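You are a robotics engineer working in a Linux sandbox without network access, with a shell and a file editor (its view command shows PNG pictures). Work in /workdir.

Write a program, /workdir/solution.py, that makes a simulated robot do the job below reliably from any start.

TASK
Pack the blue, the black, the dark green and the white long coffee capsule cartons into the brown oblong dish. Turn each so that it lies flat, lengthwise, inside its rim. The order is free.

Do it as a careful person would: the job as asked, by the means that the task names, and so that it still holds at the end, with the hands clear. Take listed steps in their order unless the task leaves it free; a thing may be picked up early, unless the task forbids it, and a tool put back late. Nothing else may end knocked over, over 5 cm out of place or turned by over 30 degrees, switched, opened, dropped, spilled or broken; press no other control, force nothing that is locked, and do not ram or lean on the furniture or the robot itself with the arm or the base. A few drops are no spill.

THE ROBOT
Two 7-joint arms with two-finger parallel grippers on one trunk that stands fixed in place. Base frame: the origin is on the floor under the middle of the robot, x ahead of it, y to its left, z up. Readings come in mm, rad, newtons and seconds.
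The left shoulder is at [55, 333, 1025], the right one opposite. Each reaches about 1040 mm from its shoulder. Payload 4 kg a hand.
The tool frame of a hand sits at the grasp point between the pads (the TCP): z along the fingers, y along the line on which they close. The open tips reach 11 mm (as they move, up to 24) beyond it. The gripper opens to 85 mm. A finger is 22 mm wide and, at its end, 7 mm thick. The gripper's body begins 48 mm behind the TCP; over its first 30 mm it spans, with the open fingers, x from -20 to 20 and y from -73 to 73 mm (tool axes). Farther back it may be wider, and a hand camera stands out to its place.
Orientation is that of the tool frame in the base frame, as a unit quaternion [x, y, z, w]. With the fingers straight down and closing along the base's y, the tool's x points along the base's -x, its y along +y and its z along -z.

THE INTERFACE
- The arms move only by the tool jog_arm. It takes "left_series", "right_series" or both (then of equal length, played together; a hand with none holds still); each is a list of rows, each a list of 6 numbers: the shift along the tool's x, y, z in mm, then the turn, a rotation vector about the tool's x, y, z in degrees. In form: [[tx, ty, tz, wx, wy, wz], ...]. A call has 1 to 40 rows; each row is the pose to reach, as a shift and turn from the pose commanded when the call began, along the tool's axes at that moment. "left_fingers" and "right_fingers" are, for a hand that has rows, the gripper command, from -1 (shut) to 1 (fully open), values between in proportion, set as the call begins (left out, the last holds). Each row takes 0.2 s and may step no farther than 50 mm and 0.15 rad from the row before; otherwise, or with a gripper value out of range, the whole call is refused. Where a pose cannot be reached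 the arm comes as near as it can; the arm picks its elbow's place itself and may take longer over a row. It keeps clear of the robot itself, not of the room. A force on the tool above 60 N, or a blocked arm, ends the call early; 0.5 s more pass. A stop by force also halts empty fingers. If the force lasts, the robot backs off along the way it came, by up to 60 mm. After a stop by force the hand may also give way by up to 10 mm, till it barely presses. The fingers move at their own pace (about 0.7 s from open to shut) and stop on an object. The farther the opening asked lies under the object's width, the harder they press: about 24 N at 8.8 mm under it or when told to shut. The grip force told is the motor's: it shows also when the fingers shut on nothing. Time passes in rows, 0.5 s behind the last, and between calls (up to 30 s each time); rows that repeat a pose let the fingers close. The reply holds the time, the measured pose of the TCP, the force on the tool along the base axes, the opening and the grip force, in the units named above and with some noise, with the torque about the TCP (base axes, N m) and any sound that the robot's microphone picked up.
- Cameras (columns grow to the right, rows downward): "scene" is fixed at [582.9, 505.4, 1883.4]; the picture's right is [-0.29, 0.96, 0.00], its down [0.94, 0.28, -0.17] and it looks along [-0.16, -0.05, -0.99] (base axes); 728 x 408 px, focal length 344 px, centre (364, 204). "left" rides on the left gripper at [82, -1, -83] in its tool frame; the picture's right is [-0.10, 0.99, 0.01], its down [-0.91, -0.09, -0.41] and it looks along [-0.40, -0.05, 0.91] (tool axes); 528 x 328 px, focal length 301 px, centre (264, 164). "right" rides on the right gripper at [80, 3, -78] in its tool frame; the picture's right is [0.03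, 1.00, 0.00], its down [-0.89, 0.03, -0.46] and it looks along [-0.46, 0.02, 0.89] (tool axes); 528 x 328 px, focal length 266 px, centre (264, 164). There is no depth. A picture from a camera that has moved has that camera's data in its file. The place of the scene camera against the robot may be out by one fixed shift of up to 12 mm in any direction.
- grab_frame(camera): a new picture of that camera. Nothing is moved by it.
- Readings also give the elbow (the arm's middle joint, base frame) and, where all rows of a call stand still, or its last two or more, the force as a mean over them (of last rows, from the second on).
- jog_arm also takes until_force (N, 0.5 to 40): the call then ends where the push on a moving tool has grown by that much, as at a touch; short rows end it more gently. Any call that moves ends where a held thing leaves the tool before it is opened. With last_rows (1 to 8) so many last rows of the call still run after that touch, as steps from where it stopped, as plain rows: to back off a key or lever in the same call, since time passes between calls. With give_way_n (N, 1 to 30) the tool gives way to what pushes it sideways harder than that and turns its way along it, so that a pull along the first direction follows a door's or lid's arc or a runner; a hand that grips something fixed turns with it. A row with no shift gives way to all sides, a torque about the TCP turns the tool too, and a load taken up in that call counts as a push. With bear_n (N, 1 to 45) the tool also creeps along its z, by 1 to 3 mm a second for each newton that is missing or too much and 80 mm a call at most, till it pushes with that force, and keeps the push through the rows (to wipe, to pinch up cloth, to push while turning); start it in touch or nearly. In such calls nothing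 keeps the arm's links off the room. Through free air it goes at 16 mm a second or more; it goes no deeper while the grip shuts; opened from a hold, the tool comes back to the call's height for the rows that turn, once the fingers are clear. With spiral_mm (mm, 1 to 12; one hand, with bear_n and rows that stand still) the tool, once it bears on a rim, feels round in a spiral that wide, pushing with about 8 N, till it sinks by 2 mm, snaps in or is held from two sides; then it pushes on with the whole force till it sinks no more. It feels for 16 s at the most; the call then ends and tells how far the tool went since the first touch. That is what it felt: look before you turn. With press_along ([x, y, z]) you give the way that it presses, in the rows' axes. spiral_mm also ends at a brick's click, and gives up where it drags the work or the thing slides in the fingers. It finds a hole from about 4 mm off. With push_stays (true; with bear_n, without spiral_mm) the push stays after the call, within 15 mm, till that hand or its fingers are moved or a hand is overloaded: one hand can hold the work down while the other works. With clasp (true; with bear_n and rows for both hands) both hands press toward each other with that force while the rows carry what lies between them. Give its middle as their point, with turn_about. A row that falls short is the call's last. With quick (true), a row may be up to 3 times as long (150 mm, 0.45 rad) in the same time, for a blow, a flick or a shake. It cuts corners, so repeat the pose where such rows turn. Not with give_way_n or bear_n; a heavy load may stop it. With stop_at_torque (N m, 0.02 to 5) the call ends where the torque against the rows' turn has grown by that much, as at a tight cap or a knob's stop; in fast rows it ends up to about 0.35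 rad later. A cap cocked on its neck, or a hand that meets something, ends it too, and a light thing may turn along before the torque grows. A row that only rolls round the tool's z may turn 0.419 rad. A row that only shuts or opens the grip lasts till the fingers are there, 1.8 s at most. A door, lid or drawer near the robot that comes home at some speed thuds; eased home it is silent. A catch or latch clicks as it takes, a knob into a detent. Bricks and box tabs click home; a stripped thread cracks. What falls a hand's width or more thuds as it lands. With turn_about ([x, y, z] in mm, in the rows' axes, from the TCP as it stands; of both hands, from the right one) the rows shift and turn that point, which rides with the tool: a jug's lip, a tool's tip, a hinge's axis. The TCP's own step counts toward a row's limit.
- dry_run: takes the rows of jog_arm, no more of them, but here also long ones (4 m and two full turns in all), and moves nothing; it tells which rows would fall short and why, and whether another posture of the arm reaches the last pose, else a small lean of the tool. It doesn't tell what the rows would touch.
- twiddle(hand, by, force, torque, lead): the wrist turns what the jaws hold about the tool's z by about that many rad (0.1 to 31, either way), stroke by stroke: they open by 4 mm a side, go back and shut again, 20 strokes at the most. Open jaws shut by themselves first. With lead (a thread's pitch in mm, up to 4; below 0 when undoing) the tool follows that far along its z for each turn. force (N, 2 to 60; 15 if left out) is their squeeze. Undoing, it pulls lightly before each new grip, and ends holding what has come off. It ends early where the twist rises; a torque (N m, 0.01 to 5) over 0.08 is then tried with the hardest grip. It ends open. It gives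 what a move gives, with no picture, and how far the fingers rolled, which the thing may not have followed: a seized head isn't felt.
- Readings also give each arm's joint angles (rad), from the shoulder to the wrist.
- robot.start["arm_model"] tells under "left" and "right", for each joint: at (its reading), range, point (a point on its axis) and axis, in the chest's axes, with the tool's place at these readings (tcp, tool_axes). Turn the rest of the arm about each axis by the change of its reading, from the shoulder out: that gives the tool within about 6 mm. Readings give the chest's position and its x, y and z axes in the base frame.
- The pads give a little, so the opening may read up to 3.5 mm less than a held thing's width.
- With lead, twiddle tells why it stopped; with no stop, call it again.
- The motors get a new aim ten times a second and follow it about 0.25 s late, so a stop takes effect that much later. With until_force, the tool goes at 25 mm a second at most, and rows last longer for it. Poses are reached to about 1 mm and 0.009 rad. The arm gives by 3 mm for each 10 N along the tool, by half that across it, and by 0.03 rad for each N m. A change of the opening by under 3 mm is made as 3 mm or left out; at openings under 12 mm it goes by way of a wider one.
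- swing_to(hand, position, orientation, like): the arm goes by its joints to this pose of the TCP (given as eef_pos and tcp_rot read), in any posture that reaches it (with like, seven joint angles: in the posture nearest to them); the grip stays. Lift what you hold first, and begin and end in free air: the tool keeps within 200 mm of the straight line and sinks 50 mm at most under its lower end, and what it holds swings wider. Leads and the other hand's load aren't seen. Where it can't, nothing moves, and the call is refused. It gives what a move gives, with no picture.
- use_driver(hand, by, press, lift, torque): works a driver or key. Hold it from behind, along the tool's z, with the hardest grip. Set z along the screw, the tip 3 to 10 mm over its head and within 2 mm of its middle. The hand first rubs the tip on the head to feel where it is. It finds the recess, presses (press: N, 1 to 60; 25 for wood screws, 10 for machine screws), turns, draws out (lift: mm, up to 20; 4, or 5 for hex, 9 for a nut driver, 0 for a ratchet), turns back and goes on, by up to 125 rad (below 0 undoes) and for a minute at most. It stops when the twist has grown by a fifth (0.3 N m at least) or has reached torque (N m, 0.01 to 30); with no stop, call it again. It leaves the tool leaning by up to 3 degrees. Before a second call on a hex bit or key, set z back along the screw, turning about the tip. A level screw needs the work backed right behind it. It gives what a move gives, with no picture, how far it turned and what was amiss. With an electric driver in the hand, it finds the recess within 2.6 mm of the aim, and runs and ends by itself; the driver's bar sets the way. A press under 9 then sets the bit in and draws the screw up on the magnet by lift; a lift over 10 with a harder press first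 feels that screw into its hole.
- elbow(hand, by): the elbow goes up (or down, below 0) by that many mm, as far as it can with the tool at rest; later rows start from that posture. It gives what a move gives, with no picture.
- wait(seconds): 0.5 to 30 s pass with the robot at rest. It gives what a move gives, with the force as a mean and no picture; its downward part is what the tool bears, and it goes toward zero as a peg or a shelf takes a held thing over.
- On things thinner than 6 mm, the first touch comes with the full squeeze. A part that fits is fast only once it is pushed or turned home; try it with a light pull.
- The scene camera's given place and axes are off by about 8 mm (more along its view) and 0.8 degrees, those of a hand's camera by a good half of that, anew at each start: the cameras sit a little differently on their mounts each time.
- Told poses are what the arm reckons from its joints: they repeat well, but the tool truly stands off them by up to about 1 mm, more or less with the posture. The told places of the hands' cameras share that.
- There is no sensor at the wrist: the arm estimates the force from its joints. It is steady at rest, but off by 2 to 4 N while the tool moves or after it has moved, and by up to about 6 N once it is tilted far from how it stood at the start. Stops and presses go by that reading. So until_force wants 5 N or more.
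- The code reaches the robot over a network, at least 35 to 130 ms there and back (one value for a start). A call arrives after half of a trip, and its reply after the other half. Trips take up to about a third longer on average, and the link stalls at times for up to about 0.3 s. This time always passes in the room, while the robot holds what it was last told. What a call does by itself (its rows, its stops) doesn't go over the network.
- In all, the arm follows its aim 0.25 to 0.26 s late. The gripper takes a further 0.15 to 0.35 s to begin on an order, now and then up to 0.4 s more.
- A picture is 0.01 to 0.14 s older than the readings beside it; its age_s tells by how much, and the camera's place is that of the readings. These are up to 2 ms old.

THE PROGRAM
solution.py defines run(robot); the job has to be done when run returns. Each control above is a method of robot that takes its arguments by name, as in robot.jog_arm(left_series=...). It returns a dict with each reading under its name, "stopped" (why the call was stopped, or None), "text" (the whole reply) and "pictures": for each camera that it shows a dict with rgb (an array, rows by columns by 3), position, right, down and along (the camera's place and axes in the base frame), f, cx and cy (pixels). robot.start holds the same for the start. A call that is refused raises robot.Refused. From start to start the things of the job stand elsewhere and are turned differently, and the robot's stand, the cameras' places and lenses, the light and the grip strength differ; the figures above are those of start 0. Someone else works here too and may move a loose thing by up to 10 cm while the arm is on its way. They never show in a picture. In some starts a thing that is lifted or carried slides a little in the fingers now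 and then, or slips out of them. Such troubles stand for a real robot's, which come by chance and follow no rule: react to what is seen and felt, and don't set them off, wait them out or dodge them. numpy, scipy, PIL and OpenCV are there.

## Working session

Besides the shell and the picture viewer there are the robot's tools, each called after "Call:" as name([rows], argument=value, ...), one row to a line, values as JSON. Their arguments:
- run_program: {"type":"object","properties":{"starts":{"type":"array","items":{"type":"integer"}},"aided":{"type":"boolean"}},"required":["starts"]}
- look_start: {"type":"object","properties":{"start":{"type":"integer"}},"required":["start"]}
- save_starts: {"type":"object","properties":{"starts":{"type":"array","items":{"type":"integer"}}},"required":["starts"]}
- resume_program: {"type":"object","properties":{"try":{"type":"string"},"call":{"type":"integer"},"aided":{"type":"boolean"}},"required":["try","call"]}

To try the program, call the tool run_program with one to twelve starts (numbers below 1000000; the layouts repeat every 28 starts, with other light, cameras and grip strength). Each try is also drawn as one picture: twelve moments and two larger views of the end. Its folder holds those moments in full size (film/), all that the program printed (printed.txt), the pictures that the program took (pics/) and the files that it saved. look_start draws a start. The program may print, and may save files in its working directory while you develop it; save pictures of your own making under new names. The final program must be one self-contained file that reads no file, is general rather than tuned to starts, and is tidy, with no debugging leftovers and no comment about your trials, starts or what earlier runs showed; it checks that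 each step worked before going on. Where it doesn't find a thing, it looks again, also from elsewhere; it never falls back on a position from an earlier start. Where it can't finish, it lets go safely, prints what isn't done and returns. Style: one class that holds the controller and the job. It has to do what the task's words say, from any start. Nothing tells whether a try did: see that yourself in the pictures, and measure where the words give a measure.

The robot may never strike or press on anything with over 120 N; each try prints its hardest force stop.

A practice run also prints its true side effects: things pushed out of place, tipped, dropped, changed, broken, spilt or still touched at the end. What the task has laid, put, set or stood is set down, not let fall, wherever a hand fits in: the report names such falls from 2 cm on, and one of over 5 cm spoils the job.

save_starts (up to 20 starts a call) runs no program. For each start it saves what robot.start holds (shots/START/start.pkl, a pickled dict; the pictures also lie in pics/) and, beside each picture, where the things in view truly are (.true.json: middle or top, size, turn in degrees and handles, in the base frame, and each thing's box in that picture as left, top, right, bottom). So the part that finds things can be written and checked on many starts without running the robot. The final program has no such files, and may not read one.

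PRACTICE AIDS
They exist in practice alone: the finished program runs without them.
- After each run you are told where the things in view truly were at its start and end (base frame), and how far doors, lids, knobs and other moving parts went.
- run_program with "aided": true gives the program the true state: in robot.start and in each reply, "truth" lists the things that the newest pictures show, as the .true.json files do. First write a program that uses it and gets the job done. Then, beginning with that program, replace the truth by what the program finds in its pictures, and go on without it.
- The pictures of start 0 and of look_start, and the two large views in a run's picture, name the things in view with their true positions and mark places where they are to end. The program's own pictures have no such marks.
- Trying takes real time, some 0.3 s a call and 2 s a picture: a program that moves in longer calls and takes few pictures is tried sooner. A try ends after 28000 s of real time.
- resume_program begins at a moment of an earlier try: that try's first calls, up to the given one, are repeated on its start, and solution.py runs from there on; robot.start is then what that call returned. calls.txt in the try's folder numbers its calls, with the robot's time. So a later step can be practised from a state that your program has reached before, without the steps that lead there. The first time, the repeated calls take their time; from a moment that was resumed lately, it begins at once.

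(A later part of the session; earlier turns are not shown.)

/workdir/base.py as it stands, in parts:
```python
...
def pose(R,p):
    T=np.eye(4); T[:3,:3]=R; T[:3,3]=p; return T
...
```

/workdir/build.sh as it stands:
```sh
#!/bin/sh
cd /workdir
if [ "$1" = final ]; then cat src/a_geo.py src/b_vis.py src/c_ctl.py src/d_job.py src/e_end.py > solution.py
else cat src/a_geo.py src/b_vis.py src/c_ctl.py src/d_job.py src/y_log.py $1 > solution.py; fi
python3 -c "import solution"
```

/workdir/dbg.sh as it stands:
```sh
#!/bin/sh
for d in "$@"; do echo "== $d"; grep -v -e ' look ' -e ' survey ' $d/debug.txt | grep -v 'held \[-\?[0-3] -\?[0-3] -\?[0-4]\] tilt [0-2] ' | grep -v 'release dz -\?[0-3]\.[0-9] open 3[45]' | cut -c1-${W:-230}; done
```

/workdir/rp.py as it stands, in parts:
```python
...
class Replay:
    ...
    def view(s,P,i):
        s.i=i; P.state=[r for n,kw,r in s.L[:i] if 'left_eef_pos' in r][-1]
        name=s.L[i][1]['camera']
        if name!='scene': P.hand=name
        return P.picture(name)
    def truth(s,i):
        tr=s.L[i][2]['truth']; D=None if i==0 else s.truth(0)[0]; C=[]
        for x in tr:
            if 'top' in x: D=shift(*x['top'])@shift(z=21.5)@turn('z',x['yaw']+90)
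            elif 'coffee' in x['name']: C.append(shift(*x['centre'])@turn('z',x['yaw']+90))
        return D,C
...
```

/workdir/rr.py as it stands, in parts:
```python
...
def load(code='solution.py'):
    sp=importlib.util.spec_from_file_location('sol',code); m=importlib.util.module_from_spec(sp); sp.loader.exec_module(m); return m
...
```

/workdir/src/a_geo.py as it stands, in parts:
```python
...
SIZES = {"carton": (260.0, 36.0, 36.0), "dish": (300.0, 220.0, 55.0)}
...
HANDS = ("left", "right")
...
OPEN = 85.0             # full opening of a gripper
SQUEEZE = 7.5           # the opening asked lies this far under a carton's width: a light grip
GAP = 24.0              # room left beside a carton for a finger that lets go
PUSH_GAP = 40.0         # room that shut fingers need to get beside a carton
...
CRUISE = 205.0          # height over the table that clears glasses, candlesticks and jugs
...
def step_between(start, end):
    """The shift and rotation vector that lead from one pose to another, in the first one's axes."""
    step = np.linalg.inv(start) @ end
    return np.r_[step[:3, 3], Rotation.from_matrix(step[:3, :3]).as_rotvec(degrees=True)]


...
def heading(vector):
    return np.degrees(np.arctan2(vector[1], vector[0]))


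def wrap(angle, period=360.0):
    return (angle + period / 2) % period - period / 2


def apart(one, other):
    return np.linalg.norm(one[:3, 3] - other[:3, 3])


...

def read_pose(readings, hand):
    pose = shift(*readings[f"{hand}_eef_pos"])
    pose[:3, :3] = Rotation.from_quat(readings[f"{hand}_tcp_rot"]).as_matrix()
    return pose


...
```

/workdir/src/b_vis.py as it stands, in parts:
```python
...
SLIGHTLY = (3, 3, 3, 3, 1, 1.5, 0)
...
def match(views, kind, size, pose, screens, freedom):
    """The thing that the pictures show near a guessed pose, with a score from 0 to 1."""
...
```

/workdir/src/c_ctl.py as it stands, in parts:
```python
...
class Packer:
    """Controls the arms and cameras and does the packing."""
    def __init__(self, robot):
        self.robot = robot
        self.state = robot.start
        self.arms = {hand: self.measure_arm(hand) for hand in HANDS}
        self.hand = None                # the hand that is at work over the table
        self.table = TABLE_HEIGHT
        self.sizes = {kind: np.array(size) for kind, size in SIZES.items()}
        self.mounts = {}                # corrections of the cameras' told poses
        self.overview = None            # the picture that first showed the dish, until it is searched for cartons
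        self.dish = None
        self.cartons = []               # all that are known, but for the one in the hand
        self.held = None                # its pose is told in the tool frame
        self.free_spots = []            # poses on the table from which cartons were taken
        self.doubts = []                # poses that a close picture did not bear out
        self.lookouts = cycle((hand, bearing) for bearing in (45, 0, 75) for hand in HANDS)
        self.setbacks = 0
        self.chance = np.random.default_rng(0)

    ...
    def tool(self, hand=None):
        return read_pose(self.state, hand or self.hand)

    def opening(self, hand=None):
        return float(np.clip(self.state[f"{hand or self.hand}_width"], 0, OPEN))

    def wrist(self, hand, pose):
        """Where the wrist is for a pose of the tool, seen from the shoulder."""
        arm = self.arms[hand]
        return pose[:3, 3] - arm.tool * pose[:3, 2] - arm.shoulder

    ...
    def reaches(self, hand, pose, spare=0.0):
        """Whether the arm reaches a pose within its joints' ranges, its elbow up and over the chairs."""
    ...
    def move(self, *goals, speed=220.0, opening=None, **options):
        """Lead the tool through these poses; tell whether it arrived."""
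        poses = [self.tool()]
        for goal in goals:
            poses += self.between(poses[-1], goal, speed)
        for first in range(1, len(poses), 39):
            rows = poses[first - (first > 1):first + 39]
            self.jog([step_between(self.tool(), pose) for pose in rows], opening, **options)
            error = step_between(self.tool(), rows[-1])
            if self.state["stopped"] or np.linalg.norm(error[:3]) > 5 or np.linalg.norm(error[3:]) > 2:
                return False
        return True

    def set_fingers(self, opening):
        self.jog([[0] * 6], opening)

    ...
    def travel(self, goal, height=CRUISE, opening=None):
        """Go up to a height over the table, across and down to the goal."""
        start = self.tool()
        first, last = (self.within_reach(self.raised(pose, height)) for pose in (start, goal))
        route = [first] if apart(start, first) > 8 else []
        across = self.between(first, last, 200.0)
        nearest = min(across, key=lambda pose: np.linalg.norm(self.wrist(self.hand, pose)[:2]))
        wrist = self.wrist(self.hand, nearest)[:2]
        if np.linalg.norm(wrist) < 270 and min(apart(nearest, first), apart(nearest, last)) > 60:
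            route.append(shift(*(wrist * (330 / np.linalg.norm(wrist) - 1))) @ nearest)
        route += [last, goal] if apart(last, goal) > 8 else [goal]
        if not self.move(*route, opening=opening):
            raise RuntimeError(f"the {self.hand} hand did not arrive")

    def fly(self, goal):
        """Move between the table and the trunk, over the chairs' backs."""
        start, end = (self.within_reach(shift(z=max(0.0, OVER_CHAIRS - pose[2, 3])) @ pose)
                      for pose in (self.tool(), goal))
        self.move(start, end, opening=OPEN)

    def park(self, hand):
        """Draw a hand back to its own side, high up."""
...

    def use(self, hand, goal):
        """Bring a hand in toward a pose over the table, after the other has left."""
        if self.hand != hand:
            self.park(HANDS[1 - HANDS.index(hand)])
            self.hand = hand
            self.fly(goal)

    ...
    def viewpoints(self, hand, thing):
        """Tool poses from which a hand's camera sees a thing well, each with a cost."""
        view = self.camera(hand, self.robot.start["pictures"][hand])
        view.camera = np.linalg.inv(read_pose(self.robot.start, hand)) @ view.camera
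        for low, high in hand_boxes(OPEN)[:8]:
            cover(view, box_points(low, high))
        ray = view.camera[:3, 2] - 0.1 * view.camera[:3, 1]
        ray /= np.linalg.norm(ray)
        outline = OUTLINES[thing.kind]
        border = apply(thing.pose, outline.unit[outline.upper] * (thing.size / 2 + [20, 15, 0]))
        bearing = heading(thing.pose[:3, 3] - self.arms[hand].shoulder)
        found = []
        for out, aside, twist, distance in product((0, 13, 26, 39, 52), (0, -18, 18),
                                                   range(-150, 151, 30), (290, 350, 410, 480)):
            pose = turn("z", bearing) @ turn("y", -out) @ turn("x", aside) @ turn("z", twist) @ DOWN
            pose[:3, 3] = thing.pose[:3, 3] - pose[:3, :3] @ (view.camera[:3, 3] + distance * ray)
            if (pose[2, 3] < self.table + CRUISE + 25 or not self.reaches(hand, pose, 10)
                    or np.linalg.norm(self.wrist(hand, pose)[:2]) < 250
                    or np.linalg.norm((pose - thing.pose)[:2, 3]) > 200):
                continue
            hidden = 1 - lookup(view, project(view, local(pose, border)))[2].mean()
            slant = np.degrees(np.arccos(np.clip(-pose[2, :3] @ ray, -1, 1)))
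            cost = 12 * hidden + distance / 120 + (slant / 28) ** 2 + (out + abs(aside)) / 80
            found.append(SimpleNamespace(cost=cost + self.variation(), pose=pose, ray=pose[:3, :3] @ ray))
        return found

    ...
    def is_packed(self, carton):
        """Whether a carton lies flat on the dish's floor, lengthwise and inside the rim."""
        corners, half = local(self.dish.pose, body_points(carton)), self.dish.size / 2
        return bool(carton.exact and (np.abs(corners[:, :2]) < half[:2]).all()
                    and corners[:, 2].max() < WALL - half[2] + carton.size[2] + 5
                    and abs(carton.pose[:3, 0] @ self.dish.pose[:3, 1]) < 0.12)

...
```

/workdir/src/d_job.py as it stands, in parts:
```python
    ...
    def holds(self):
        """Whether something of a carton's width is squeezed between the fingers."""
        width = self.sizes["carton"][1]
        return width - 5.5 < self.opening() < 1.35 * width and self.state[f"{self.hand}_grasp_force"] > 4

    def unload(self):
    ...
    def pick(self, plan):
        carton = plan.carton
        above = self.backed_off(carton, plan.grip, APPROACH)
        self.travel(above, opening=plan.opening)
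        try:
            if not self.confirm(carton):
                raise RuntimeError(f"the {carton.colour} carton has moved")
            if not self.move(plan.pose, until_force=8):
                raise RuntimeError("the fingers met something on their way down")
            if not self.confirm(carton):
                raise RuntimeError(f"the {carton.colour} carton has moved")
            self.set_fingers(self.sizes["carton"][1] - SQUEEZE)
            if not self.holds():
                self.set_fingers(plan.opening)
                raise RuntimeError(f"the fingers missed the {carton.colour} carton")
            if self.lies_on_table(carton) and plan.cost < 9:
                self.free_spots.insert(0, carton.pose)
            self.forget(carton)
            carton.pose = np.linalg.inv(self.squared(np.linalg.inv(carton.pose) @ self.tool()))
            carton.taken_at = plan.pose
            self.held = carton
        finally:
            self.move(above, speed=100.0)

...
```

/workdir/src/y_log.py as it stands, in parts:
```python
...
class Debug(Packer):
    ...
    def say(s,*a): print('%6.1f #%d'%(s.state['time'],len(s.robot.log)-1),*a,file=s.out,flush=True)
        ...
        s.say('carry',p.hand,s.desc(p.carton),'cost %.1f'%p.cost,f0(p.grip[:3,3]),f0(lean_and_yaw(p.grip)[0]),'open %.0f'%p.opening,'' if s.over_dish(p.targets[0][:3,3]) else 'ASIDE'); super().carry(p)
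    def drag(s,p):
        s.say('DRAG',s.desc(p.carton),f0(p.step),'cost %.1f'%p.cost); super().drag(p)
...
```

```bash
cd /workdir && W=200 ./dbg.sh runs/010_start116 runs/010_start12[0-46] runs/010_start134
```

```text
== runs/010_start116
  32.8 #15 carry right blu[159 -771 775] y-113 s0.98 e[-1 1 2] cost 0.2 [0 0 20] [0 0] open 54 
  50.7 #24 release dz -0.2 open 33.3 F 18 
  71.2 #34 carry right whi[385 -927 775] y124 s0.99 e[-0 -1 2] cost 0.2 [0 0 20] [0 0] open 54 
  97.9 #49 push [-103 -20]
 125.7 #62 carry right dar[688 -138 775] y62 s0.96 e[-0 1 2] cost 0.3 [0 0 20] [0 0] open 54 
 144.6 #71 release dz -0.3 open 33.9 F 21 
 153.2 #77 push [-103 -34]
 177.6 #90 carry right bla[814 -464 775] y-124 s0.91 e[-0 -0 2] cost 2.1 [0 -1 18] [4 18] open 55 
 204.3 #100 release dz -0.9 open 33.9 F 22 
 216.2 #107 END bro[476 -497 785] y-35 s0.93 e[-1 2 2] | whi[502 -458 781] y-34 s0.92 e[0 2 2]P | dar[482 -488 781] y-34 s0.92 e[-0 0 2]P | bla[445 -544 781] y-35 s0.90 e[-1 1 2]P | blu[521 -429 781] 
== runs/010_start120
  30.5 #15 carry left dar[135 669 782] y139 s1.00 e[-1 0 1] cost 0.3 [0 0 20] [0 0] open 54 
  34.5 #17   UNCONFIRMED dar[135 669 782] y139 s1.00 e[41 40 1]
  35.6 #18 SETBACK the dark green carton has moved /  []
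  50.1 #26   strayed dar[135 669 782] y139 s1.00 e[53 51 1] -> 
  50.1 #26 carry left dar[61 665 782] y138 s0.99 e[-1 -1 1] cost 0.4 [0 0 20] [0 0] open 54 
  93.0 #45 carry left blu[647 195 782] y158 s1.01 e[0 0 1] cost 0.3 [0 0 20] [0 0] open 54 
 119.6 #60 push [-105 -14]
 143.5 #73 carry left whi[339 734 782] y149 s1.01 e[-0 0 1] cost 0.4 [0 0 20] [0 0] open 54 
 177.8 #88 push [-105 -31]
 200.5 #101 carry left bla[847 240 782] y-80 s0.93 e[1 1 1] cost 4.1 [0 -4 19] [12 -10] open 52 
 215.0 #109   held [1 0 2] tilt 7 grip [0 1 22]
 230.6 #117 END bro[466 481 791] y-130 s0.93 e[1 -1 1] | whi[474 474 788] y-129 s0.94 e[-0 -0 1]P | bla[421 518 788] y-130 s0.90 e[-1 1 1]P | blu[503 450 788] y-130 s0.89 e[-1 1 1]P | dar[531 427 788]
== runs/010_start121
  37.6 #15 carry right dar[185 -790 768] y45 s0.98 e[1 1 1] cost 0.3 [0 0 20] [0 0] open 54 
  51.1 #20   UNCONFIRMED dar[185 -790 768] y45 s0.98 e[84 10 1]
  52.7 #21 SETBACK the dark green carton has moved /  []
  74.8 #29   strayed dar[185 -790 768] y45 s0.98 e[84 10 1] -> dar[238 -724 768] y45 s0.85 e[1 1 1] | dar[238 -723 776] y46 t4 s0.84 e[-1 -0 -7] | dar[237 -721 782] y46 t9 s0.81 e[-2 -3 -13]
  74.8 #29 carry right dar[238 -724 768] y-135 s0.85 e[-1 -1 1] cost 0.3 [0 0 20] [0 0] open 54 
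  86.3 #35 SETBACK the dark green carton slipped from the fingers /  []
  98.9 #43 carry right whi[715 -151 768] y-154 s0.97 e[0 1 1] cost 0.7 [0 0 20] [0 0] open 54 
 139.6 #62 carry right dar[241 -727 768] y44 s0.96 e[1 0 1] cost 0.6 [0 0 20] [0 0] open 54 
 149.5 #68 SETBACK the dark green carton slipped from the fingers / stopped in row 4 (right hand): the held thing left the tool; the comma []
 163.0 #76 carry right dar[236 -722 768] y43 s0.97 e[1 1 1] cost 0.6 [0 0 20] [0 0] open 54 
 175.1 #83 SETBACK the dark green carton slipped from the fingers / stopped in row 7 (right hand): the held thing left the tool; the comma ['heard: thud']
 187.7 #91   strayed dar~[264 -704 768] y52 s0.00 e[-27 8 1] -> 
 187.7 #91 carry right dar[240 -722 768] y-134 s0.95 e[-2 -1 1] cost 0.4 [0 0 20] [0 0] open 54 
 223.2 #106 push [-104 -16]
 245.0 #119 carry right blu[816 -417 768] y-139 s1.01 e[1 -0 1] cost 1.5 [0 0 18] [0 18] open 54 
 274.1 #134 push [-104 -34]
 297.7 #147 carry right whi[537 -885 768] y-142 s0.93 e[1 -1 1] cost 1.2 [0 -1 20] [4 0] open 55 
 317.1 #155   held [1 2 2] tilt 3 grip [-0 1 21]
 333.0 #163 END bro[527 -514 777] y-42 s0.92 e[-2 1 1] | blu[533 -508 774] y-42 s1.00 e[-1 0 1]P | whi[583 -454 774] y-42 s0.96 e[-1 -1 1]P | dar[557 -480 774] y-42 s0.94 e[-1 0 1]P | whi[487 -556 774
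== runs/010_start122
  32.6 #15 carry left whi[144 682 779] y107 s0.97 e[-0 -0 3] cost 0.2 [0 0 20] [0 0] open 54 
  44.4 #22 SETBACK the white carton slipped from the fingers / stopped in row 5 (left hand): the held thing left the tool; the comman ['heard: thud']
  64.0 #30   strayed whi~[147 680 779] y107 s0.00 e[3 -40 2] -> 
  64.0 #30 carry left whi[185 693 779] y-74 s0.96 e[-1 0 2] cost 0.3 [0 0 20] [0 0] open 54 
  86.0 #38   held [-1 0 2] tilt 90 grip [-1 0 21]
 108.7 #49 carry left blu[371 571 779] y46 s1.00 e[1 -1 3] cost 0.3 [0 0 20] [0 0] open 54 
 134.5 #64 push [-104 -16]
 157.8 #77 carry left bla[819 313 779] y125 s0.90 e[1 -0 3] cost 1.5 [0 0 18] [0 18] open 54 
 161.1 #79   UNCONFIRMED bla[819 313 779] y125 s0.90 e[1 -0 3]
 162.1 #80 SETBACK the black carton has moved /  []
 180.3 #88 carry left bla[820 314 779] y-55 s0.95 e[-0 -1 3] cost 1.7 [0 0 18] [0 -18] open 53 
 213.1 #103   strayed bla[542 476 785] y-135 s0.00 e[-3 0 3]P -> bla[543 477 785] y-136 s0.79 e[-2 -0 3]P | bla[543 477 785] y-136 s0.79 e[-2 -0 3]P | bla[542 474 792] y44 t3 s0.77 e[4 1 -4]
 213.1 #103 push [-104 -31]
 239.2 #116 carry left dar[866 97 779] y118 s0.95 e[1 -0 3] cost 3.7 [26 2 23] [-4 26] open 56 
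 244.5 #118   UNCONFIRMED dar[866 97 779] y118 s0.95 e[1 -0 3]
 245.6 #119 SETBACK the dark green carton has moved /  []
 264.1 #127 carry left dar[866 97 779] y118 s0.97 e[1 0 3] cost 4.1 [78 0 23] [0 26] open 54 
 280.9 #135   held [2 -1 -7] tilt 8 grip [79 -0 24]
 284.9 #136 release dz 1.4 open 33.5 F 20 
 293.5 #142   strayed bla[559 461 785] y-135 s0.88 e[-2 -0 3]P -> bla[560 461 785] y45 s0.79 e[1 0 3]P | bla[560 461 785] y45 s0.79 e[1 0 3]P
 300.2 #143 END bro[550 469 788] y-135 s0.91 e[-0 -1 3] | dar[512 507 785] y45 s0.95 e[0 -0 3]P | blu[584 436 785] y-135 s0.90 e[-2 0 3]P | whi[612 411 785] y-135 s0.88 e[-2 -0 2]P | bla[560 461 785] 
== runs/010_start124
  36.8 #15 carry left bla[189 635 773] y122 s0.93 e[0 0 1] cost 0.3 [0 0 20] [0 0] open 53 
  75.9 #34 carry left dar[666 253 773] y159 s0.99 e[-0 1 1] cost 0.3 [0 0 20] [0 0] open 54 
 102.2 #49 push [-103 -18]
 126.1 #62 carry left blu[483 922 773] y13 s1.01 e[-1 -1 1] cost 0.8 [-26 0 20] [0 0] open 54 
 151.7 #77 push [-103 -31]
 179.4 #90 carry left whi[835 150 773] y-148 s0.99 e[1 -0 1] cost 1.9 [0 -1 18] [4 18] open 56 
 211.8 #106 END bro[507 549 782] y-137 s0.91 e[2 -2 1] | blu[516 541 779] y-137 s0.93 e[1 -1 1]P | whi[470 588 779] y-138 s0.91 e[1 -1 1]P | dar[540 515 779] y-137 s0.88 e[1 -0 1]P | bla[564 489 779] 
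== runs/010_start126
  51.7 #15 carry left blu[653 32 780] y-54 s0.99 e[0 -1 2] cost 0.3 [0 0 20] [0 0] open 55 
  70.5 #24 release dz 3.6 open 32.3 F 19 
  94.6 #34 carry left dar[346 622 780] y164 s1.00 e[-0 -1 2] cost 0.4 [0 0 20] [0 0] open 54 
 114.5 #43 release dz 2.5 open 33.2 F 24 
 123.5 #49 push [-104 -13]
 139.8 #58   strayed blu[689 373 786] y-162 s0.96 e[1 -3 2]P -> blu[690 376 786] y-162 s0.78 e[2 -1 2]P | blu[677 376 819] y-166 t32 s0.75 e[-13 -13 -27]
 158.2 #62 carry left bla[265 486 780] y124 s0.90 e[-0 -1 2] cost 0.4 [0 0 20] [0 0] open 54 
 179.0 #71 release dz -0.2 open 33.7 F 24 
 188.0 #77 push [-104 -31]
 203.9 #86   strayed blu[690 373 786] y-162 s0.89 e[1 -3 2]P -> blu[690 375 786] y18 s0.78 e[-2 1 2]P
 217.3 #90 carry left whi[860 157 780] y-74 s0.99 e[1 -1 2] cost 4.1 [-52 -3 18] [8 -18] open 57 
 233.8 #98   held [-3 -1 -20] tilt 13 grip [-52 0 21]
 237.5 #99 release dz 12.3 open 32.8 F 21 
 250.7 #106 END bro[663 451 790] y-162 s0.90 e[0 -2 2] | dar[677 407 786] y-162 s0.95 e[-0 -0 2]P | whi[648 503 786] y18 s0.91 e[1 1 2]P | blu[688 375 786] y-162 s0.90 e[-0 -1 2]P | bla[666 440 786] y
== runs/010_start134
  46.8 #16 carry left blu[389 893 785] y21 s1.01 e[-0 0 -1] cost 0.3 [0 0 20] [0 0] open 54 
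  89.5 #35 carry left bla[120 688 785] y-56 s0.95 e[1 0 -1] cost 0.4 [0 0 20] [0 0] open 54 
 112.5 #44 release dz 0.1 open 32.8 F 18 
 122.5 #50 push [-104 -16]
 154.0 #63 carry left whi[688 255 785] y-179 s0.99 e[0 1 -1] cost 0.4 [0 0 20] [0 0] open 54 
 184.1 #78 push [-104 -32]
 208.1 #91 carry left dar[852 478 785] y-78 s1.00 e[1 -1 -1] cost 6.0 [0 -6 19] [16 0] open 53 
 223.4 #99   held [0 0 -0] tilt 10 grip [-0 2 23]
 227.3 #100 release dz 2.3 open 36.5 F 27 
 241.3 #107 END bro[549 648 795] y-40 s0.91 e[-0 -1 -1] | dar[514 604 791] y-39 s0.95 e[0 0 -1]P | bla[579 683 791] y-39 s0.93 e[0 -1 -1]P | blu[600 711 791] y-39 s0.90 e[0 -1 -1]P | whi[556 656 791] 
```

```bash
cd /workdir && cat > sh.py <<'EOF'
import pickle,sys,cv2,numpy as np
ims=[]
for a in sys.argv[1:]:
    p,idx=a.split(':'); L=pickle.load(open(f'runs/{p}/log.pkl','rb'))
    for i in idx.split(','):
        i=int(i)
        while L[i][0]!='grab_frame': i-=1
        im=np.ascontiguousarray(list(L[i][2]['pictures'].values())[0]['rgb'][...,::-1]); im=cv2.resize(im,(528,328)); cv2.putText(im,f'{p} {i}',(4,14),0,.5,(0,255,255)); ims.append(im)
while len(ims)%3: ims.append(ims[0]*0)
cv2.imwrite('v/a.png',np.vstack([np.hstack(ims[k:k+3]) for k in range(0,len(ims),3)]))
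EOF
python3 sh.py 010_start122:13,15,17,28,30,32,79,118,142 010_start126:58,98,105
```

```text
(no output)
```

View /workdir/v/a.png

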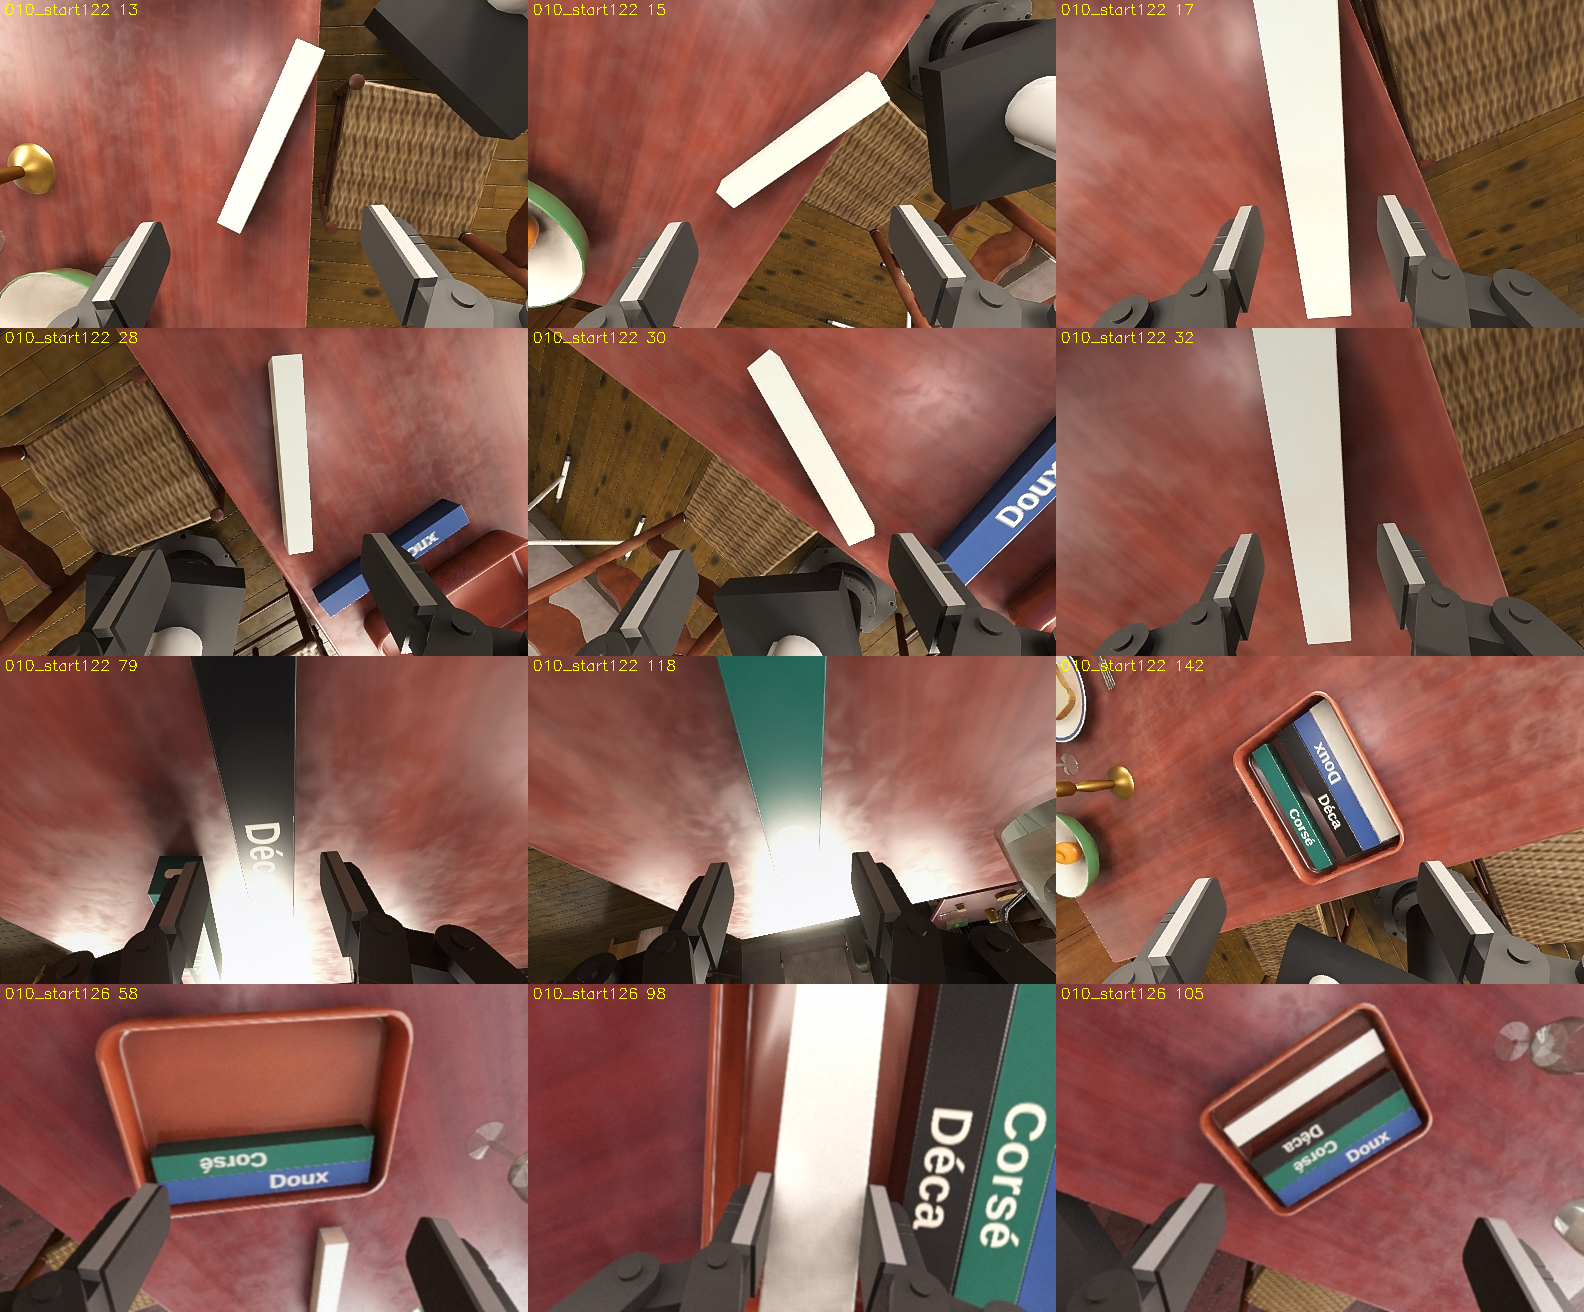

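```bash
cd /workdir && cat > t15.py <<'EOF'
# false alarms of close checks of cartons in the dish
from rp import *
for p in sorted(glob.glob('runs/010_*')):
    R=Replay(p); S=pickle.load(open(p+'/states.pkl','rb')); P=Packer(R); o=p[-3:]
    for line in open(p+'/debug.txt'):
        w=line.split(); n=int(w[1][1:])
        if w[2]=='push': i=min(k for k in R.pics if k>n)
        elif w[2]=='held': i=n
        else: continue
        P.__dict__.update(pickle.loads(S[max(k for k in S if k<i)]))
        if w[2]=='held':
            R.view(P,i); C=min(R.truth(i)[1],key=lambda c:-c[2,3]); P.held=SimpleNamespace(pose=np.linalg.inv(P.tool())@C,size=P.sizes['carton'])
        v=R.view(P,i); o+=' |%s%d'%(w[2][0],i)
        for t in P.cartons:
            if P.is_packed(t):
                seen=match([v],'carton',t.size,t.pose,[x for x in [P.dish]+P.cartons if x is not t],SLIGHTLY); st=step_between(t.pose,seen.pose)
                ok=seen.weakest_side > 0.4 and np.hypot(*st[:2]) < 5 and abs(st[5]) < 2.5
                o+=' %.2f'%seen.weakest_side+('' if ok else '!(%s %.2f %.0f)'%(t.colour[:3],seen.score,np.hypot(*st[:2])))
    print(o)
EOF
python3 t15.py
```

```text
116 |h23 |h42 0.99 |p51 0.94 0.95 |h70 0.99 0.99 |p79 0.86 0.79 0.99 |h99 0.98 0.99 0.99
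120 |h34 |h53 0.98 |p62 0.99 0.95 |h81 0.99 0.99 |p90 0.93 0.99 1.00 |h109 0.99 1.00 1.00
121 |h51 |h99 0.99 |p108 0.66 0.95 |h127 0.99 0.98 |p136 0.66 1.00 0.96 |h155 1.00 0.98 0.98
122 |h38 |h57 0.99 |p66 0.96 0.89 |h96 0.99 0.95 |p105 0.97 0.94!(blu 0.69 10) 0.94 |h135 0.73 0.99 0.77
124 |h23 |h42 0.97 |p51 0.99 0.91 |h70 0.98 0.95 |p79 0.99 0.95 0.68 |h98 0.97 0.97 0.86
125 |h23 |h42 0.99 |p51 0.98 0.07!(whi 0.24 5) |p59 0.96 0.97 |h78 0.99 0.91 |p87 0.95 0.96 0.83 |h106 0.98 0.99 0.99
126 |h23 |h42 0.99 |p51 0.43 0.96 |h70 0.99 0.99 |p79 0.32!(dar 0.57 1) 0.97 0.93 |h98 0.97 0.98 1.00
128 |h24 |h43 0.99 |p52 0.84 0.63 |h71 1.00 0.99 |p80 0.45 0.76 0.99 |h236 0.12!(whi 0.59 1) 0.83 0.78
130 |h24 |h43 0.99 |p52 0.97 0.68 |p60 0.66 0.65 |h79 0.98 0.96 |p88 0.96 0.97 0.99 |h107 0.99 0.97 0.98
131 |h23 |h42 0.96 |p51 0.99 0.88 |h82 0.98 0.99 |p91 1.00 0.98 0.77!(bla 0.77 7) |h110 0.97 0.98 0.98
132 |h23 |h42 0.98 |p51 0.95 0.87 |h70 0.98 0.96 |p79 0.94 0.90 1.00 |h133 0.98 0.99 0.95
134 |h24 |h43 0.99 |p52 0.99 0.42 |h71 0.99 0.98 |p80 0.90 1.00 0.81 |h99 1.00 0.98 1.00
```

```bash
cd /workdir && python3 - <<'EOF'
p='src/a_geo.py'; s=open(p).read()
s=s.replace("SQUEEZE = 7.5           # the opening asked lies this far under a carton's width: a light grip\n","GRIP = 15.5             # newtons that hold a carton without denting it\n")
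s=s.replace("\n\n\n\ndef read_pose","\n\n\ndef read_pose")
open(p,'w').write(s)
p='src/c_ctl.py'; s=open(p).read()
s=s.replace("""        self.mounts = {}   ""","""        self.grasps = dict.fromkeys(HANDS, SIZES["carton"][1] - 3.3)    # openings to ask for a hold
        self.mounts = {}   """)
s=s.replace("np.linalg.norm(error[:3]) > 5 or np.linalg.norm(error[3:]) > 2:","np.linalg.norm(error[:3]) > 11 or np.linalg.norm(error[3:]) > 3:")
s=s.replace('''        """Go up to a height over the table, across and down to the goal."""
''','''        """Go up to a height over the table, across and down to the goal."""
        if not self.held:
            self.unwind(goal)
''')
s=s.replace('''            raise RuntimeError(f"the {self.hand} hand did not arrive")
''','''            raise RuntimeError(f"the {self.hand} hand did not arrive")
        if apart(self.tool(), goal) > 3:
            self.move(goal)
''')
s=s.replace('''    def use(self, hand, goal):''','''    def unwind(self, goal):
        """If the shoulder has come to face backward, which costs reach, turn it round near the trunk."""
        hand = self.hand
        if abs(wrap(np.degrees(self.state[f"{hand}_joint angles"][0]) + heading(self.wrist(hand, self.tool())))) < 120:
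            return
        self.park(hand)
        self.hand = hand
        with suppress(self.robot.Refused):
            self.state = self.robot.elbow(hand=hand, by=150)
        angles = self.state[f"{hand}_joint angles"]
        with suppress(self.robot.Refused):
            self.state = self.robot.swing_to(
                hand=hand, position=self.state[f"{hand}_eef_pos"], orientation=self.state[f"{hand}_tcp_rot"],
                like=[0.0, 0.1, wrap(angles[2] - angles[0], 2 * np.pi), *angles[3:]])
        self.fly(goal)

    def use(self, hand, goal):''')
s=s.replace('''            if (pose[2, 3] < self.table + CRUISE + 25 or not self.reaches(hand, pose, 10)
                    or np.linalg.norm(self.wrist(hand, pose)[:2]) < 250
''','''            radius = np.linalg.norm(self.wrist(hand, pose)[:2])
            if (pose[2, 3] < self.table + CRUISE + 25 or not self.reaches(hand, pose, 10) or radius < 250
''')
s=s.replace("(out + abs(aside)) / 80\n","(out + abs(aside)) / 80\n            cost += max(0.0, 370 - radius) / 50\n")
open(p,'w').write(s)
p='src/d_job.py'; s=open(p).read()
s=s.replace('''self.state[f"{self.hand}_grasp_force"] > 4
''','''self.state[f"{self.hand}_grasp_force"] > 2

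    def grasp(self):
        """Shut the fingers on a carton, anew if the force shows that they press too lightly or too hard."""
        width = self.sizes["carton"][1]
        for attempt in range(3):
            if attempt:
                self.set_fingers(self.opening() + 5)
            asked = self.grasps[self.hand]
            self.set_fingers(asked)
            if not self.holds():
                return False
            stiffness = np.clip(self.state[f"{self.hand}_grasp_force"] / max(self.opening() - asked - 0.5, 1), 2.6, 9)
            self.grasps[self.hand] = min(self.opening(), width - 0.7) - 0.5 - GRIP / stiffness
            if abs(self.grasps[self.hand] - asked) * stiffness < 3:
                break
        return True
''')
s=s.replace('''            self.set_fingers(self.sizes["carton"][1] - SQUEEZE)
            if not self.holds():
''','''            if not self.grasp():
''')
open(p,'w').write(s)
p='src/y_log.py'; s=open(p).read()
s=s.replace("    def drag(s,p):","""    def unwind(s,goal):
        n=len(s.robot.log); a=s.state[s.hand+'_joint angles']; super().unwind(goal)
        if len(s.robot.log)>n: s.say('UNWIND',a[:3],[(c[0],c[2][s.hand+'_joint angles'][:3]) for c in s.robot.log[n:]])
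    def drag(s,p):""")
open(p,'w').write(s)
EOF
./build.sh; grep -n SQUEEZE src/[a-e]*
```

```text
(no output)
```

Call:
run_program(starts=[112,113,114,115,118,119,123,128,135,137,138,139], aided=true)

```text
start 112: the program ran to its end; ended at 214 s after 109 calls; force stops 0; side effects: none; picture: runs/012_start112/film.png
truly, at the start (base frame, mm): coffee capsule box middle [378.0, 892.0, 776.0], turned 131.0 degrees; gratin dish top [469.0, 496.0, 764.0], turned 137.0 degrees; coffee capsule box middle [725.0, 200.0, 776.0], turned -115.0 degrees; coffee capsule box middle [766.0, 475.0, 776.0], turned 4.0 degrees; coffee capsule box middle [139.0, 627.0, 776.0], turned -132.0 degrees; candlestick middle [238.0, 940.0, 828.0], turned 89.0 degrees; wine glass middle [162.0, 1156.0, 825.0], turned 122.0 degrees
truly, at the end (base frame, mm): coffee capsule box middle [480.0, 489.0, 782.0], turned 137.0 degrees; gratin dish top [469.0, 496.0, 764.0], turned 137.0 degrees; coffee capsule box middle [505.0, 464.0, 782.0], turned -43.0 degrees; coffee capsule box middle [428.0, 534.0, 782.0], turned -43.0 degrees; coffee capsule box middle [531.0, 438.0, 782.0], turned 137.0 degrees; gratin dish middle [469.0, 496.0, 785.0], turned 137.0 degrees
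Done: all four cartons lie flat and lengthwise in the dish.

start 113: the program ran to its end; ended at 292 s after 121 calls; force stops 0; side effects: none; picture: runs/012_start113/film.png
truly, at the start (base frame, mm): coffee capsule box middle [209.0, -781.0, 782.0], turned -28.0 degrees; gratin dish top [511.0, -574.0, 770.0], turned -16.0 degrees; coffee capsule box middle [658.0, -325.0, 782.0], turned -132.0 degrees; coffee capsule box middle [117.0, -717.0, 782.0], turned 134.0 degrees; coffee capsule box middle [513.0, -206.0, 782.0], turned 133.0 degrees
truly, at the end (base frame, mm): coffee capsule box middle [557.0, -588.0, 788.0], turned -17.0 degrees; gratin dish top [511.0, -574.0, 770.0], turned -16.0 degrees; coffee capsule box middle [523.0, -577.0, 788.0], turned 163.0 degrees; coffee capsule box middle [592.0, -598.0, 788.0], turned 163.0 degrees; coffee capsule box middle [458.0, -558.0, 788.0], turned 164.0 degrees; gratin dish middle [511.0, -574.0, 792.0], turned -16.0 degrees
Done: all four cartons lie flat and lengthwise in the dish.

start 114: the program ran to its end; ended at 270 s after 132 calls; force stops 0; side effects: none; picture: runs/012_start114/film.png
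truly, at the start (base frame, mm): coffee capsule box middle [229.0, -772.0, 776.0], turned -137.0 degrees; gratin dish top [600.0, -500.0, 764.0], turned 45.0 degrees; coffee capsule box middle [379.0, -665.0, 776.0], turned 111.0 degrees; coffee capsule box middle [811.0, -206.0, 776.0], turned 20.0 degrees; coffee capsule box middle [629.0, -280.0, 776.0], turned -142.0 degrees; water carafe middle [150.0, -1103.0, 853.0], turned 41.0 degrees
truly, at the end (base frame, mm): coffee capsule box middle [631.0, -466.0, 782.0], turned -134.0 degrees; gratin dish top [600.0, -500.0, 764.0], turned 45.0 degrees; coffee capsule box middle [608.0, -495.0, 782.0], turned -135.0 degrees; coffee capsule box middle [560.0, -540.0, 782.0], turned 45.0 degrees; coffee capsule box middle [658.0, -441.0, 782.0], turned -134.0 degrees; gratin dish middle [600.0, -500.0, 786.0], turned 45.0 degrees
Setback: the white carton has moved.
Done: all four cartons lie flat and lengthwise in the dish.

start 115: the program ran to its end; ended at 287 s after 138 calls; force stops 0; side effects: none; picture: runs/012_start115/film.png
truly, at the start (base frame, mm): coffee capsule box middle [900.0, -224.0, 777.0], turned 84.0 degrees; gratin dish top [763.0, -524.0, 765.0], turned 44.0 degrees; coffee capsule box middle [231.0, -682.0, 777.0], turned -54.0 degrees; coffee capsule box middle [422.0, -711.0, 777.0], turned 16.0 degrees; coffee capsule box middle [681.0, -14.0, 777.0], turned -72.0 degrees; gratin dish middle [763.0, -524.0, 786.0], turned 44.0 degrees; wine glass middle [574.0, -939.0, 826.0], turned 57.0 degrees
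truly, at the end (base frame, mm): coffee capsule box middle [722.0, -564.0, 783.0], turned 44.0 degrees; gratin dish top [763.0, -524.0, 765.0], turned 44.0 degrees; coffee capsule box middle [771.0, -518.0, 783.0], turned 43.0 degrees; coffee capsule box middle [823.0, -466.0, 783.0], turned 43.0 degrees; coffee capsule box middle [797.0, -491.0, 783.0], turned -137.0 degrees
Setback: the blue carton has moved.
Setback: the black carton slipped from the fingers.
Done: all four cartons lie flat and lengthwise in the dish.

start 118: the program ran to its end; ended at 307 s after 151 calls; force stops 0; side effects: none; picture: runs/012_start118/film.png
truly, at the start (base frame, mm): coffee capsule box middle [186.0, -957.0, 774.0], turned -107.0 degrees; gratin dish top [533.0, -721.0, 762.0], turned -140.0 degrees; coffee capsule box middle [738.0, -574.0, 774.0], turned -127.0 degrees; coffee capsule box middle [635.0, -392.0, 774.0], turned -79.0 degrees; coffee capsule box middle [175.0, -556.0, 774.0], turned -57.0 degrees; water carafe middle [109.0, -1207.0, 851.0], turned 23.0 degrees
truly, at the end (base frame, mm): coffee capsule box middle [569.0, -690.0, 780.0], turned 40.0 degrees; gratin dish top [533.0, -721.0, 762.0], turned -140.0 degrees; coffee capsule box middle [489.0, -759.0, 780.0], turned -139.0 degrees; coffee capsule box middle [597.0, -667.0, 780.0], turned -140.0 degrees; coffee capsule box middle [541.0, -714.0, 780.0], turned 39.0 degrees
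Setback: the blue carton slipped from the fingers.
Setback: the white carton slipped from the fingers.
Done: all four cartons lie flat and lengthwise in the dish.

start 119: the program ran to its end; ended at 241 s after 127 calls; force stops 0; side effects: none; picture: runs/012_start119/film.png
truly, at the start (base frame, mm): coffee capsule box middle [227.0, 721.0, 785.0], turned -99.0 degrees; gratin dish top [492.0, 432.0, 773.0], turned 133.0 degrees; coffee capsule box middle [725.0, 326.0, 785.0], turned 95.0 degrees; coffee capsule box middle [800.0, 105.0, 785.0], turned -58.0 degrees; coffee capsule box middle [177.0, 590.0, 785.0], turned -137.0 degrees; candlestick middle [324.0, 848.0, 837.0], turned 149.0 degrees; clementine middle [139.0, 1005.0, 805.0], turned 114.0 degrees; fruit bowl middle [142.0, 1007.0, 803.0], turned 114.0 degrees
truly, at the end (base frame, mm): coffee capsule box middle [503.0, 425.0, 791.0], turned 133.0 degrees; gratin dish top [492.0, 432.0, 773.0], turned 133.0 degrees; coffee capsule box middle [525.0, 397.0, 791.0], turned 133.0 degrees; coffee capsule box middle [456.0, 474.0, 791.0], turned -47.0 degrees; coffee capsule box middle [551.0, 372.0, 791.0], turned 133.0 degrees; gratin dish middle [492.0, 432.0, 794.0], turned 133.0 degrees
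Setback: the dark green carton slipped from the fingers.
Done: all four cartons lie flat and lengthwise in the dish.

start 123: the program ran to its end; ended at 207 s after 109 calls; force stops 0; side effects: none; picture: runs/012_start123/film.png
truly, at the start (base frame, mm): coffee capsule box middle [829.0, 654.0, 771.0], turned 124.0 degrees; gratin dish top [501.0, 701.0, 759.0], turned -137.0 degrees; coffee capsule box middle [233.0, 856.0, 771.0], turned 60.0 degrees; coffee capsule box middle [743.0, 418.0, 771.0], turned -135.0 degrees; coffee capsule box middle [465.0, 1007.0, 771.0], turned 60.0 degrees; gratin dish middle [501.0, 701.0, 781.0], turned -137.0 degrees
truly, at the end (base frame, mm): coffee capsule box middle [513.0, 708.0, 777.0], turned -137.0 degrees; gratin dish top [501.0, 701.0, 759.0], turned -137.0 degrees; coffee capsule box middle [563.0, 760.0, 777.0], turned 43.0 degrees; coffee capsule box middle [536.0, 736.0, 777.0], turned -137.0 degrees; coffee capsule box middle [461.0, 661.0, 777.0], turned 43.0 degrees; gratin dish middle [501.0, 701.0, 781.0], turned -137.0 degrees
Done: all four cartons lie flat and lengthwise in the dish.

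start 128: the program ran to its end; ended at 286 s after 139 calls; force stops 0; side effects: none; picture: runs/012_start128/film.png
truly, at the start (base frame, mm): coffee capsule box middle [715.0, 335.0, 780.0], turned 121.0 degrees; gratin dish top [458.0, 437.0, 768.0], turned 42.0 degrees; coffee capsule box middle [116.0, 627.0, 780.0], turned 170.0 degrees; coffee capsule box middle [752.0, 138.0, 780.0], turned -132.0 degrees; coffee capsule box middle [262.0, 775.0, 780.0], turned 48.0 degrees; gratin dish middle [458.0, 437.0, 789.0], turned 42.0 degrees; candlestick middle [282.0, 884.0, 832.0], turned 98.0 degrees
truly, at the end (base frame, mm): coffee capsule box middle [470.0, 444.0, 786.0], turned -138.0 degrees; gratin dish top [458.0, 437.0, 768.0], turned 42.0 degrees; coffee capsule box middle [497.0, 468.0, 786.0], turned 42.0 degrees; coffee capsule box middle [420.0, 399.0, 786.0], turned -138.0 degrees; coffee capsule box middle [522.0, 494.0, 786.0], turned 42.0 degrees; gratin dish middle [458.0, 437.0, 789.0], turned 42.0 degrees
Setback: the dark green carton slipped from the fingers.
Setback: the blue carton slipped from the fingers.
Done: all four cartons lie flat and lengthwise in the dish.

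start 135: the program ran to its end; ended at 316 s after 137 calls; force stops 0; side effects: none; picture: runs/012_start135/film.png
truly, at the start (base frame, mm): coffee capsule box middle [672.0, 271.0, 771.0], turned -175.0 degrees; gratin dish top [590.0, 656.0, 759.0], turned 145.0 degrees; coffee capsule box middle [786.0, 441.0, 771.0], turned 55.0 degrees; coffee capsule box middle [185.0, 877.0, 771.0], turned -32.0 degrees; coffee capsule box middle [258.0, 518.0, 771.0], turned -122.0 degrees; gratin dish middle [590.0, 656.0, 780.0], turned 145.0 degrees
truly, at the end (base frame, mm): coffee capsule box middle [631.0, 628.0, 777.0], turned 146.0 degrees; gratin dish top [590.0, 656.0, 759.0], turned 145.0 degrees; coffee capsule box middle [544.0, 688.0, 777.0], turned 145.0 degrees; coffee capsule box middle [661.0, 608.0, 777.0], turned -34.0 degrees; coffee capsule box middle [599.0, 649.0, 777.0], turned 146.0 degrees
Setback: the blue carton slipped from the fingers.
Setback: the black carton has moved.
Done: all four cartons lie flat and lengthwise in the dish.

start 137: the program ran to its end; ended at 232 s after 114 calls; force stops 0; side effects: none; picture: runs/012_start137/film.png
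truly, at the start (base frame, mm): coffee capsule box middle [357.0, -851.0, 772.0], turned -84.0 degrees; gratin dish top [424.0, -471.0, 760.0], turned 50.0 degrees; coffee capsule box middle [736.0, -350.0, 772.0], turned -76.0 degrees; coffee capsule box middle [181.0, -640.0, 772.0], turned 107.0 degrees; coffee capsule box middle [664.0, -114.0, 772.0], turned 104.0 degrees; gratin dish middle [424.0, -471.0, 781.0], turned 50.0 degrees
truly, at the end (base frame, mm): coffee capsule box middle [387.0, -515.0, 778.0], turned -130.0 degrees; gratin dish top [424.0, -471.0, 760.0], turned 50.0 degrees; coffee capsule box middle [455.0, -438.0, 778.0], turned -131.0 degrees; coffee capsule box middle [431.0, -465.0, 778.0], turned -131.0 degrees; coffee capsule box middle [478.0, -411.0, 778.0], turned 49.0 degrees; gratin dish middle [424.0, -471.0, 781.0], turned 50.0 degrees
Done: all four cartons lie flat and lengthwise in the dish.

start 138: the program ran to its end; ended at 241 s after 120 calls; force stops 0; side effects: none; picture: runs/012_start138/film.png
truly, at the start (base frame, mm): coffee capsule box middle [911.0, 481.0, 774.0], turned 83.0 degrees; gratin dish top [668.0, 709.0, 762.0], turned -26.0 degrees; coffee capsule box middle [800.0, 324.0, 774.0], turned 65.0 degrees; coffee capsule box middle [448.0, 889.0, 774.0], turned 134.0 degrees; coffee capsule box middle [375.0, 667.0, 774.0], turned 45.0 degrees; gratin dish middle [668.0, 709.0, 784.0], turned -26.0 degrees
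truly, at the end (base frame, mm): coffee capsule box middle [617.0, 734.0, 780.0], turned 154.0 degrees; gratin dish top [668.0, 709.0, 762.0], turned -26.0 degrees; coffee capsule box middle [713.0, 689.0, 780.0], turned 155.0 degrees; coffee capsule box middle [745.0, 673.0, 780.0], turned 155.0 degrees; coffee capsule box middle [677.0, 704.0, 780.0], turned 155.0 degrees
Setback: the blue carton has moved.
Done: all four cartons lie flat and lengthwise in the dish.

start 139: the program ran to its end; ended at 268 s after 134 calls; force stops 0; side effects: none; picture: runs/012_start139/film.png
truly, at the start (base frame, mm): coffee capsule box middle [879.0, 692.0, 777.0], turned 148.0 degrees; gratin dish top [552.0, 776.0, 765.0], turned 142.0 degrees; coffee capsule box middle [438.0, 1110.0, 777.0], turned -52.0 degrees; coffee capsule box middle [780.0, 313.0, 777.0], turned -109.0 degrees; coffee capsule box middle [107.0, 913.0, 777.0], turned -160.0 degrees; gratin dish middle [552.0, 776.0, 787.0], turned 142.0 degrees
truly, at the end (base frame, mm): coffee capsule box middle [508.0, 811.0, 783.0], turned 142.0 degrees; gratin dish top [552.0, 776.0, 765.0], turned 142.0 degrees; coffee capsule box middle [560.0, 771.0, 783.0], turned -38.0 degrees; coffee capsule box middle [590.0, 748.0, 783.0], turned -38.0 degrees; coffee capsule box middle [616.0, 724.0, 783.0], turned -38.0 degrees
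Setback: the white carton slipped from the fingers.
Setback: the blue carton has moved.
Done: all four cartons lie flat and lengthwise in the dish.
```

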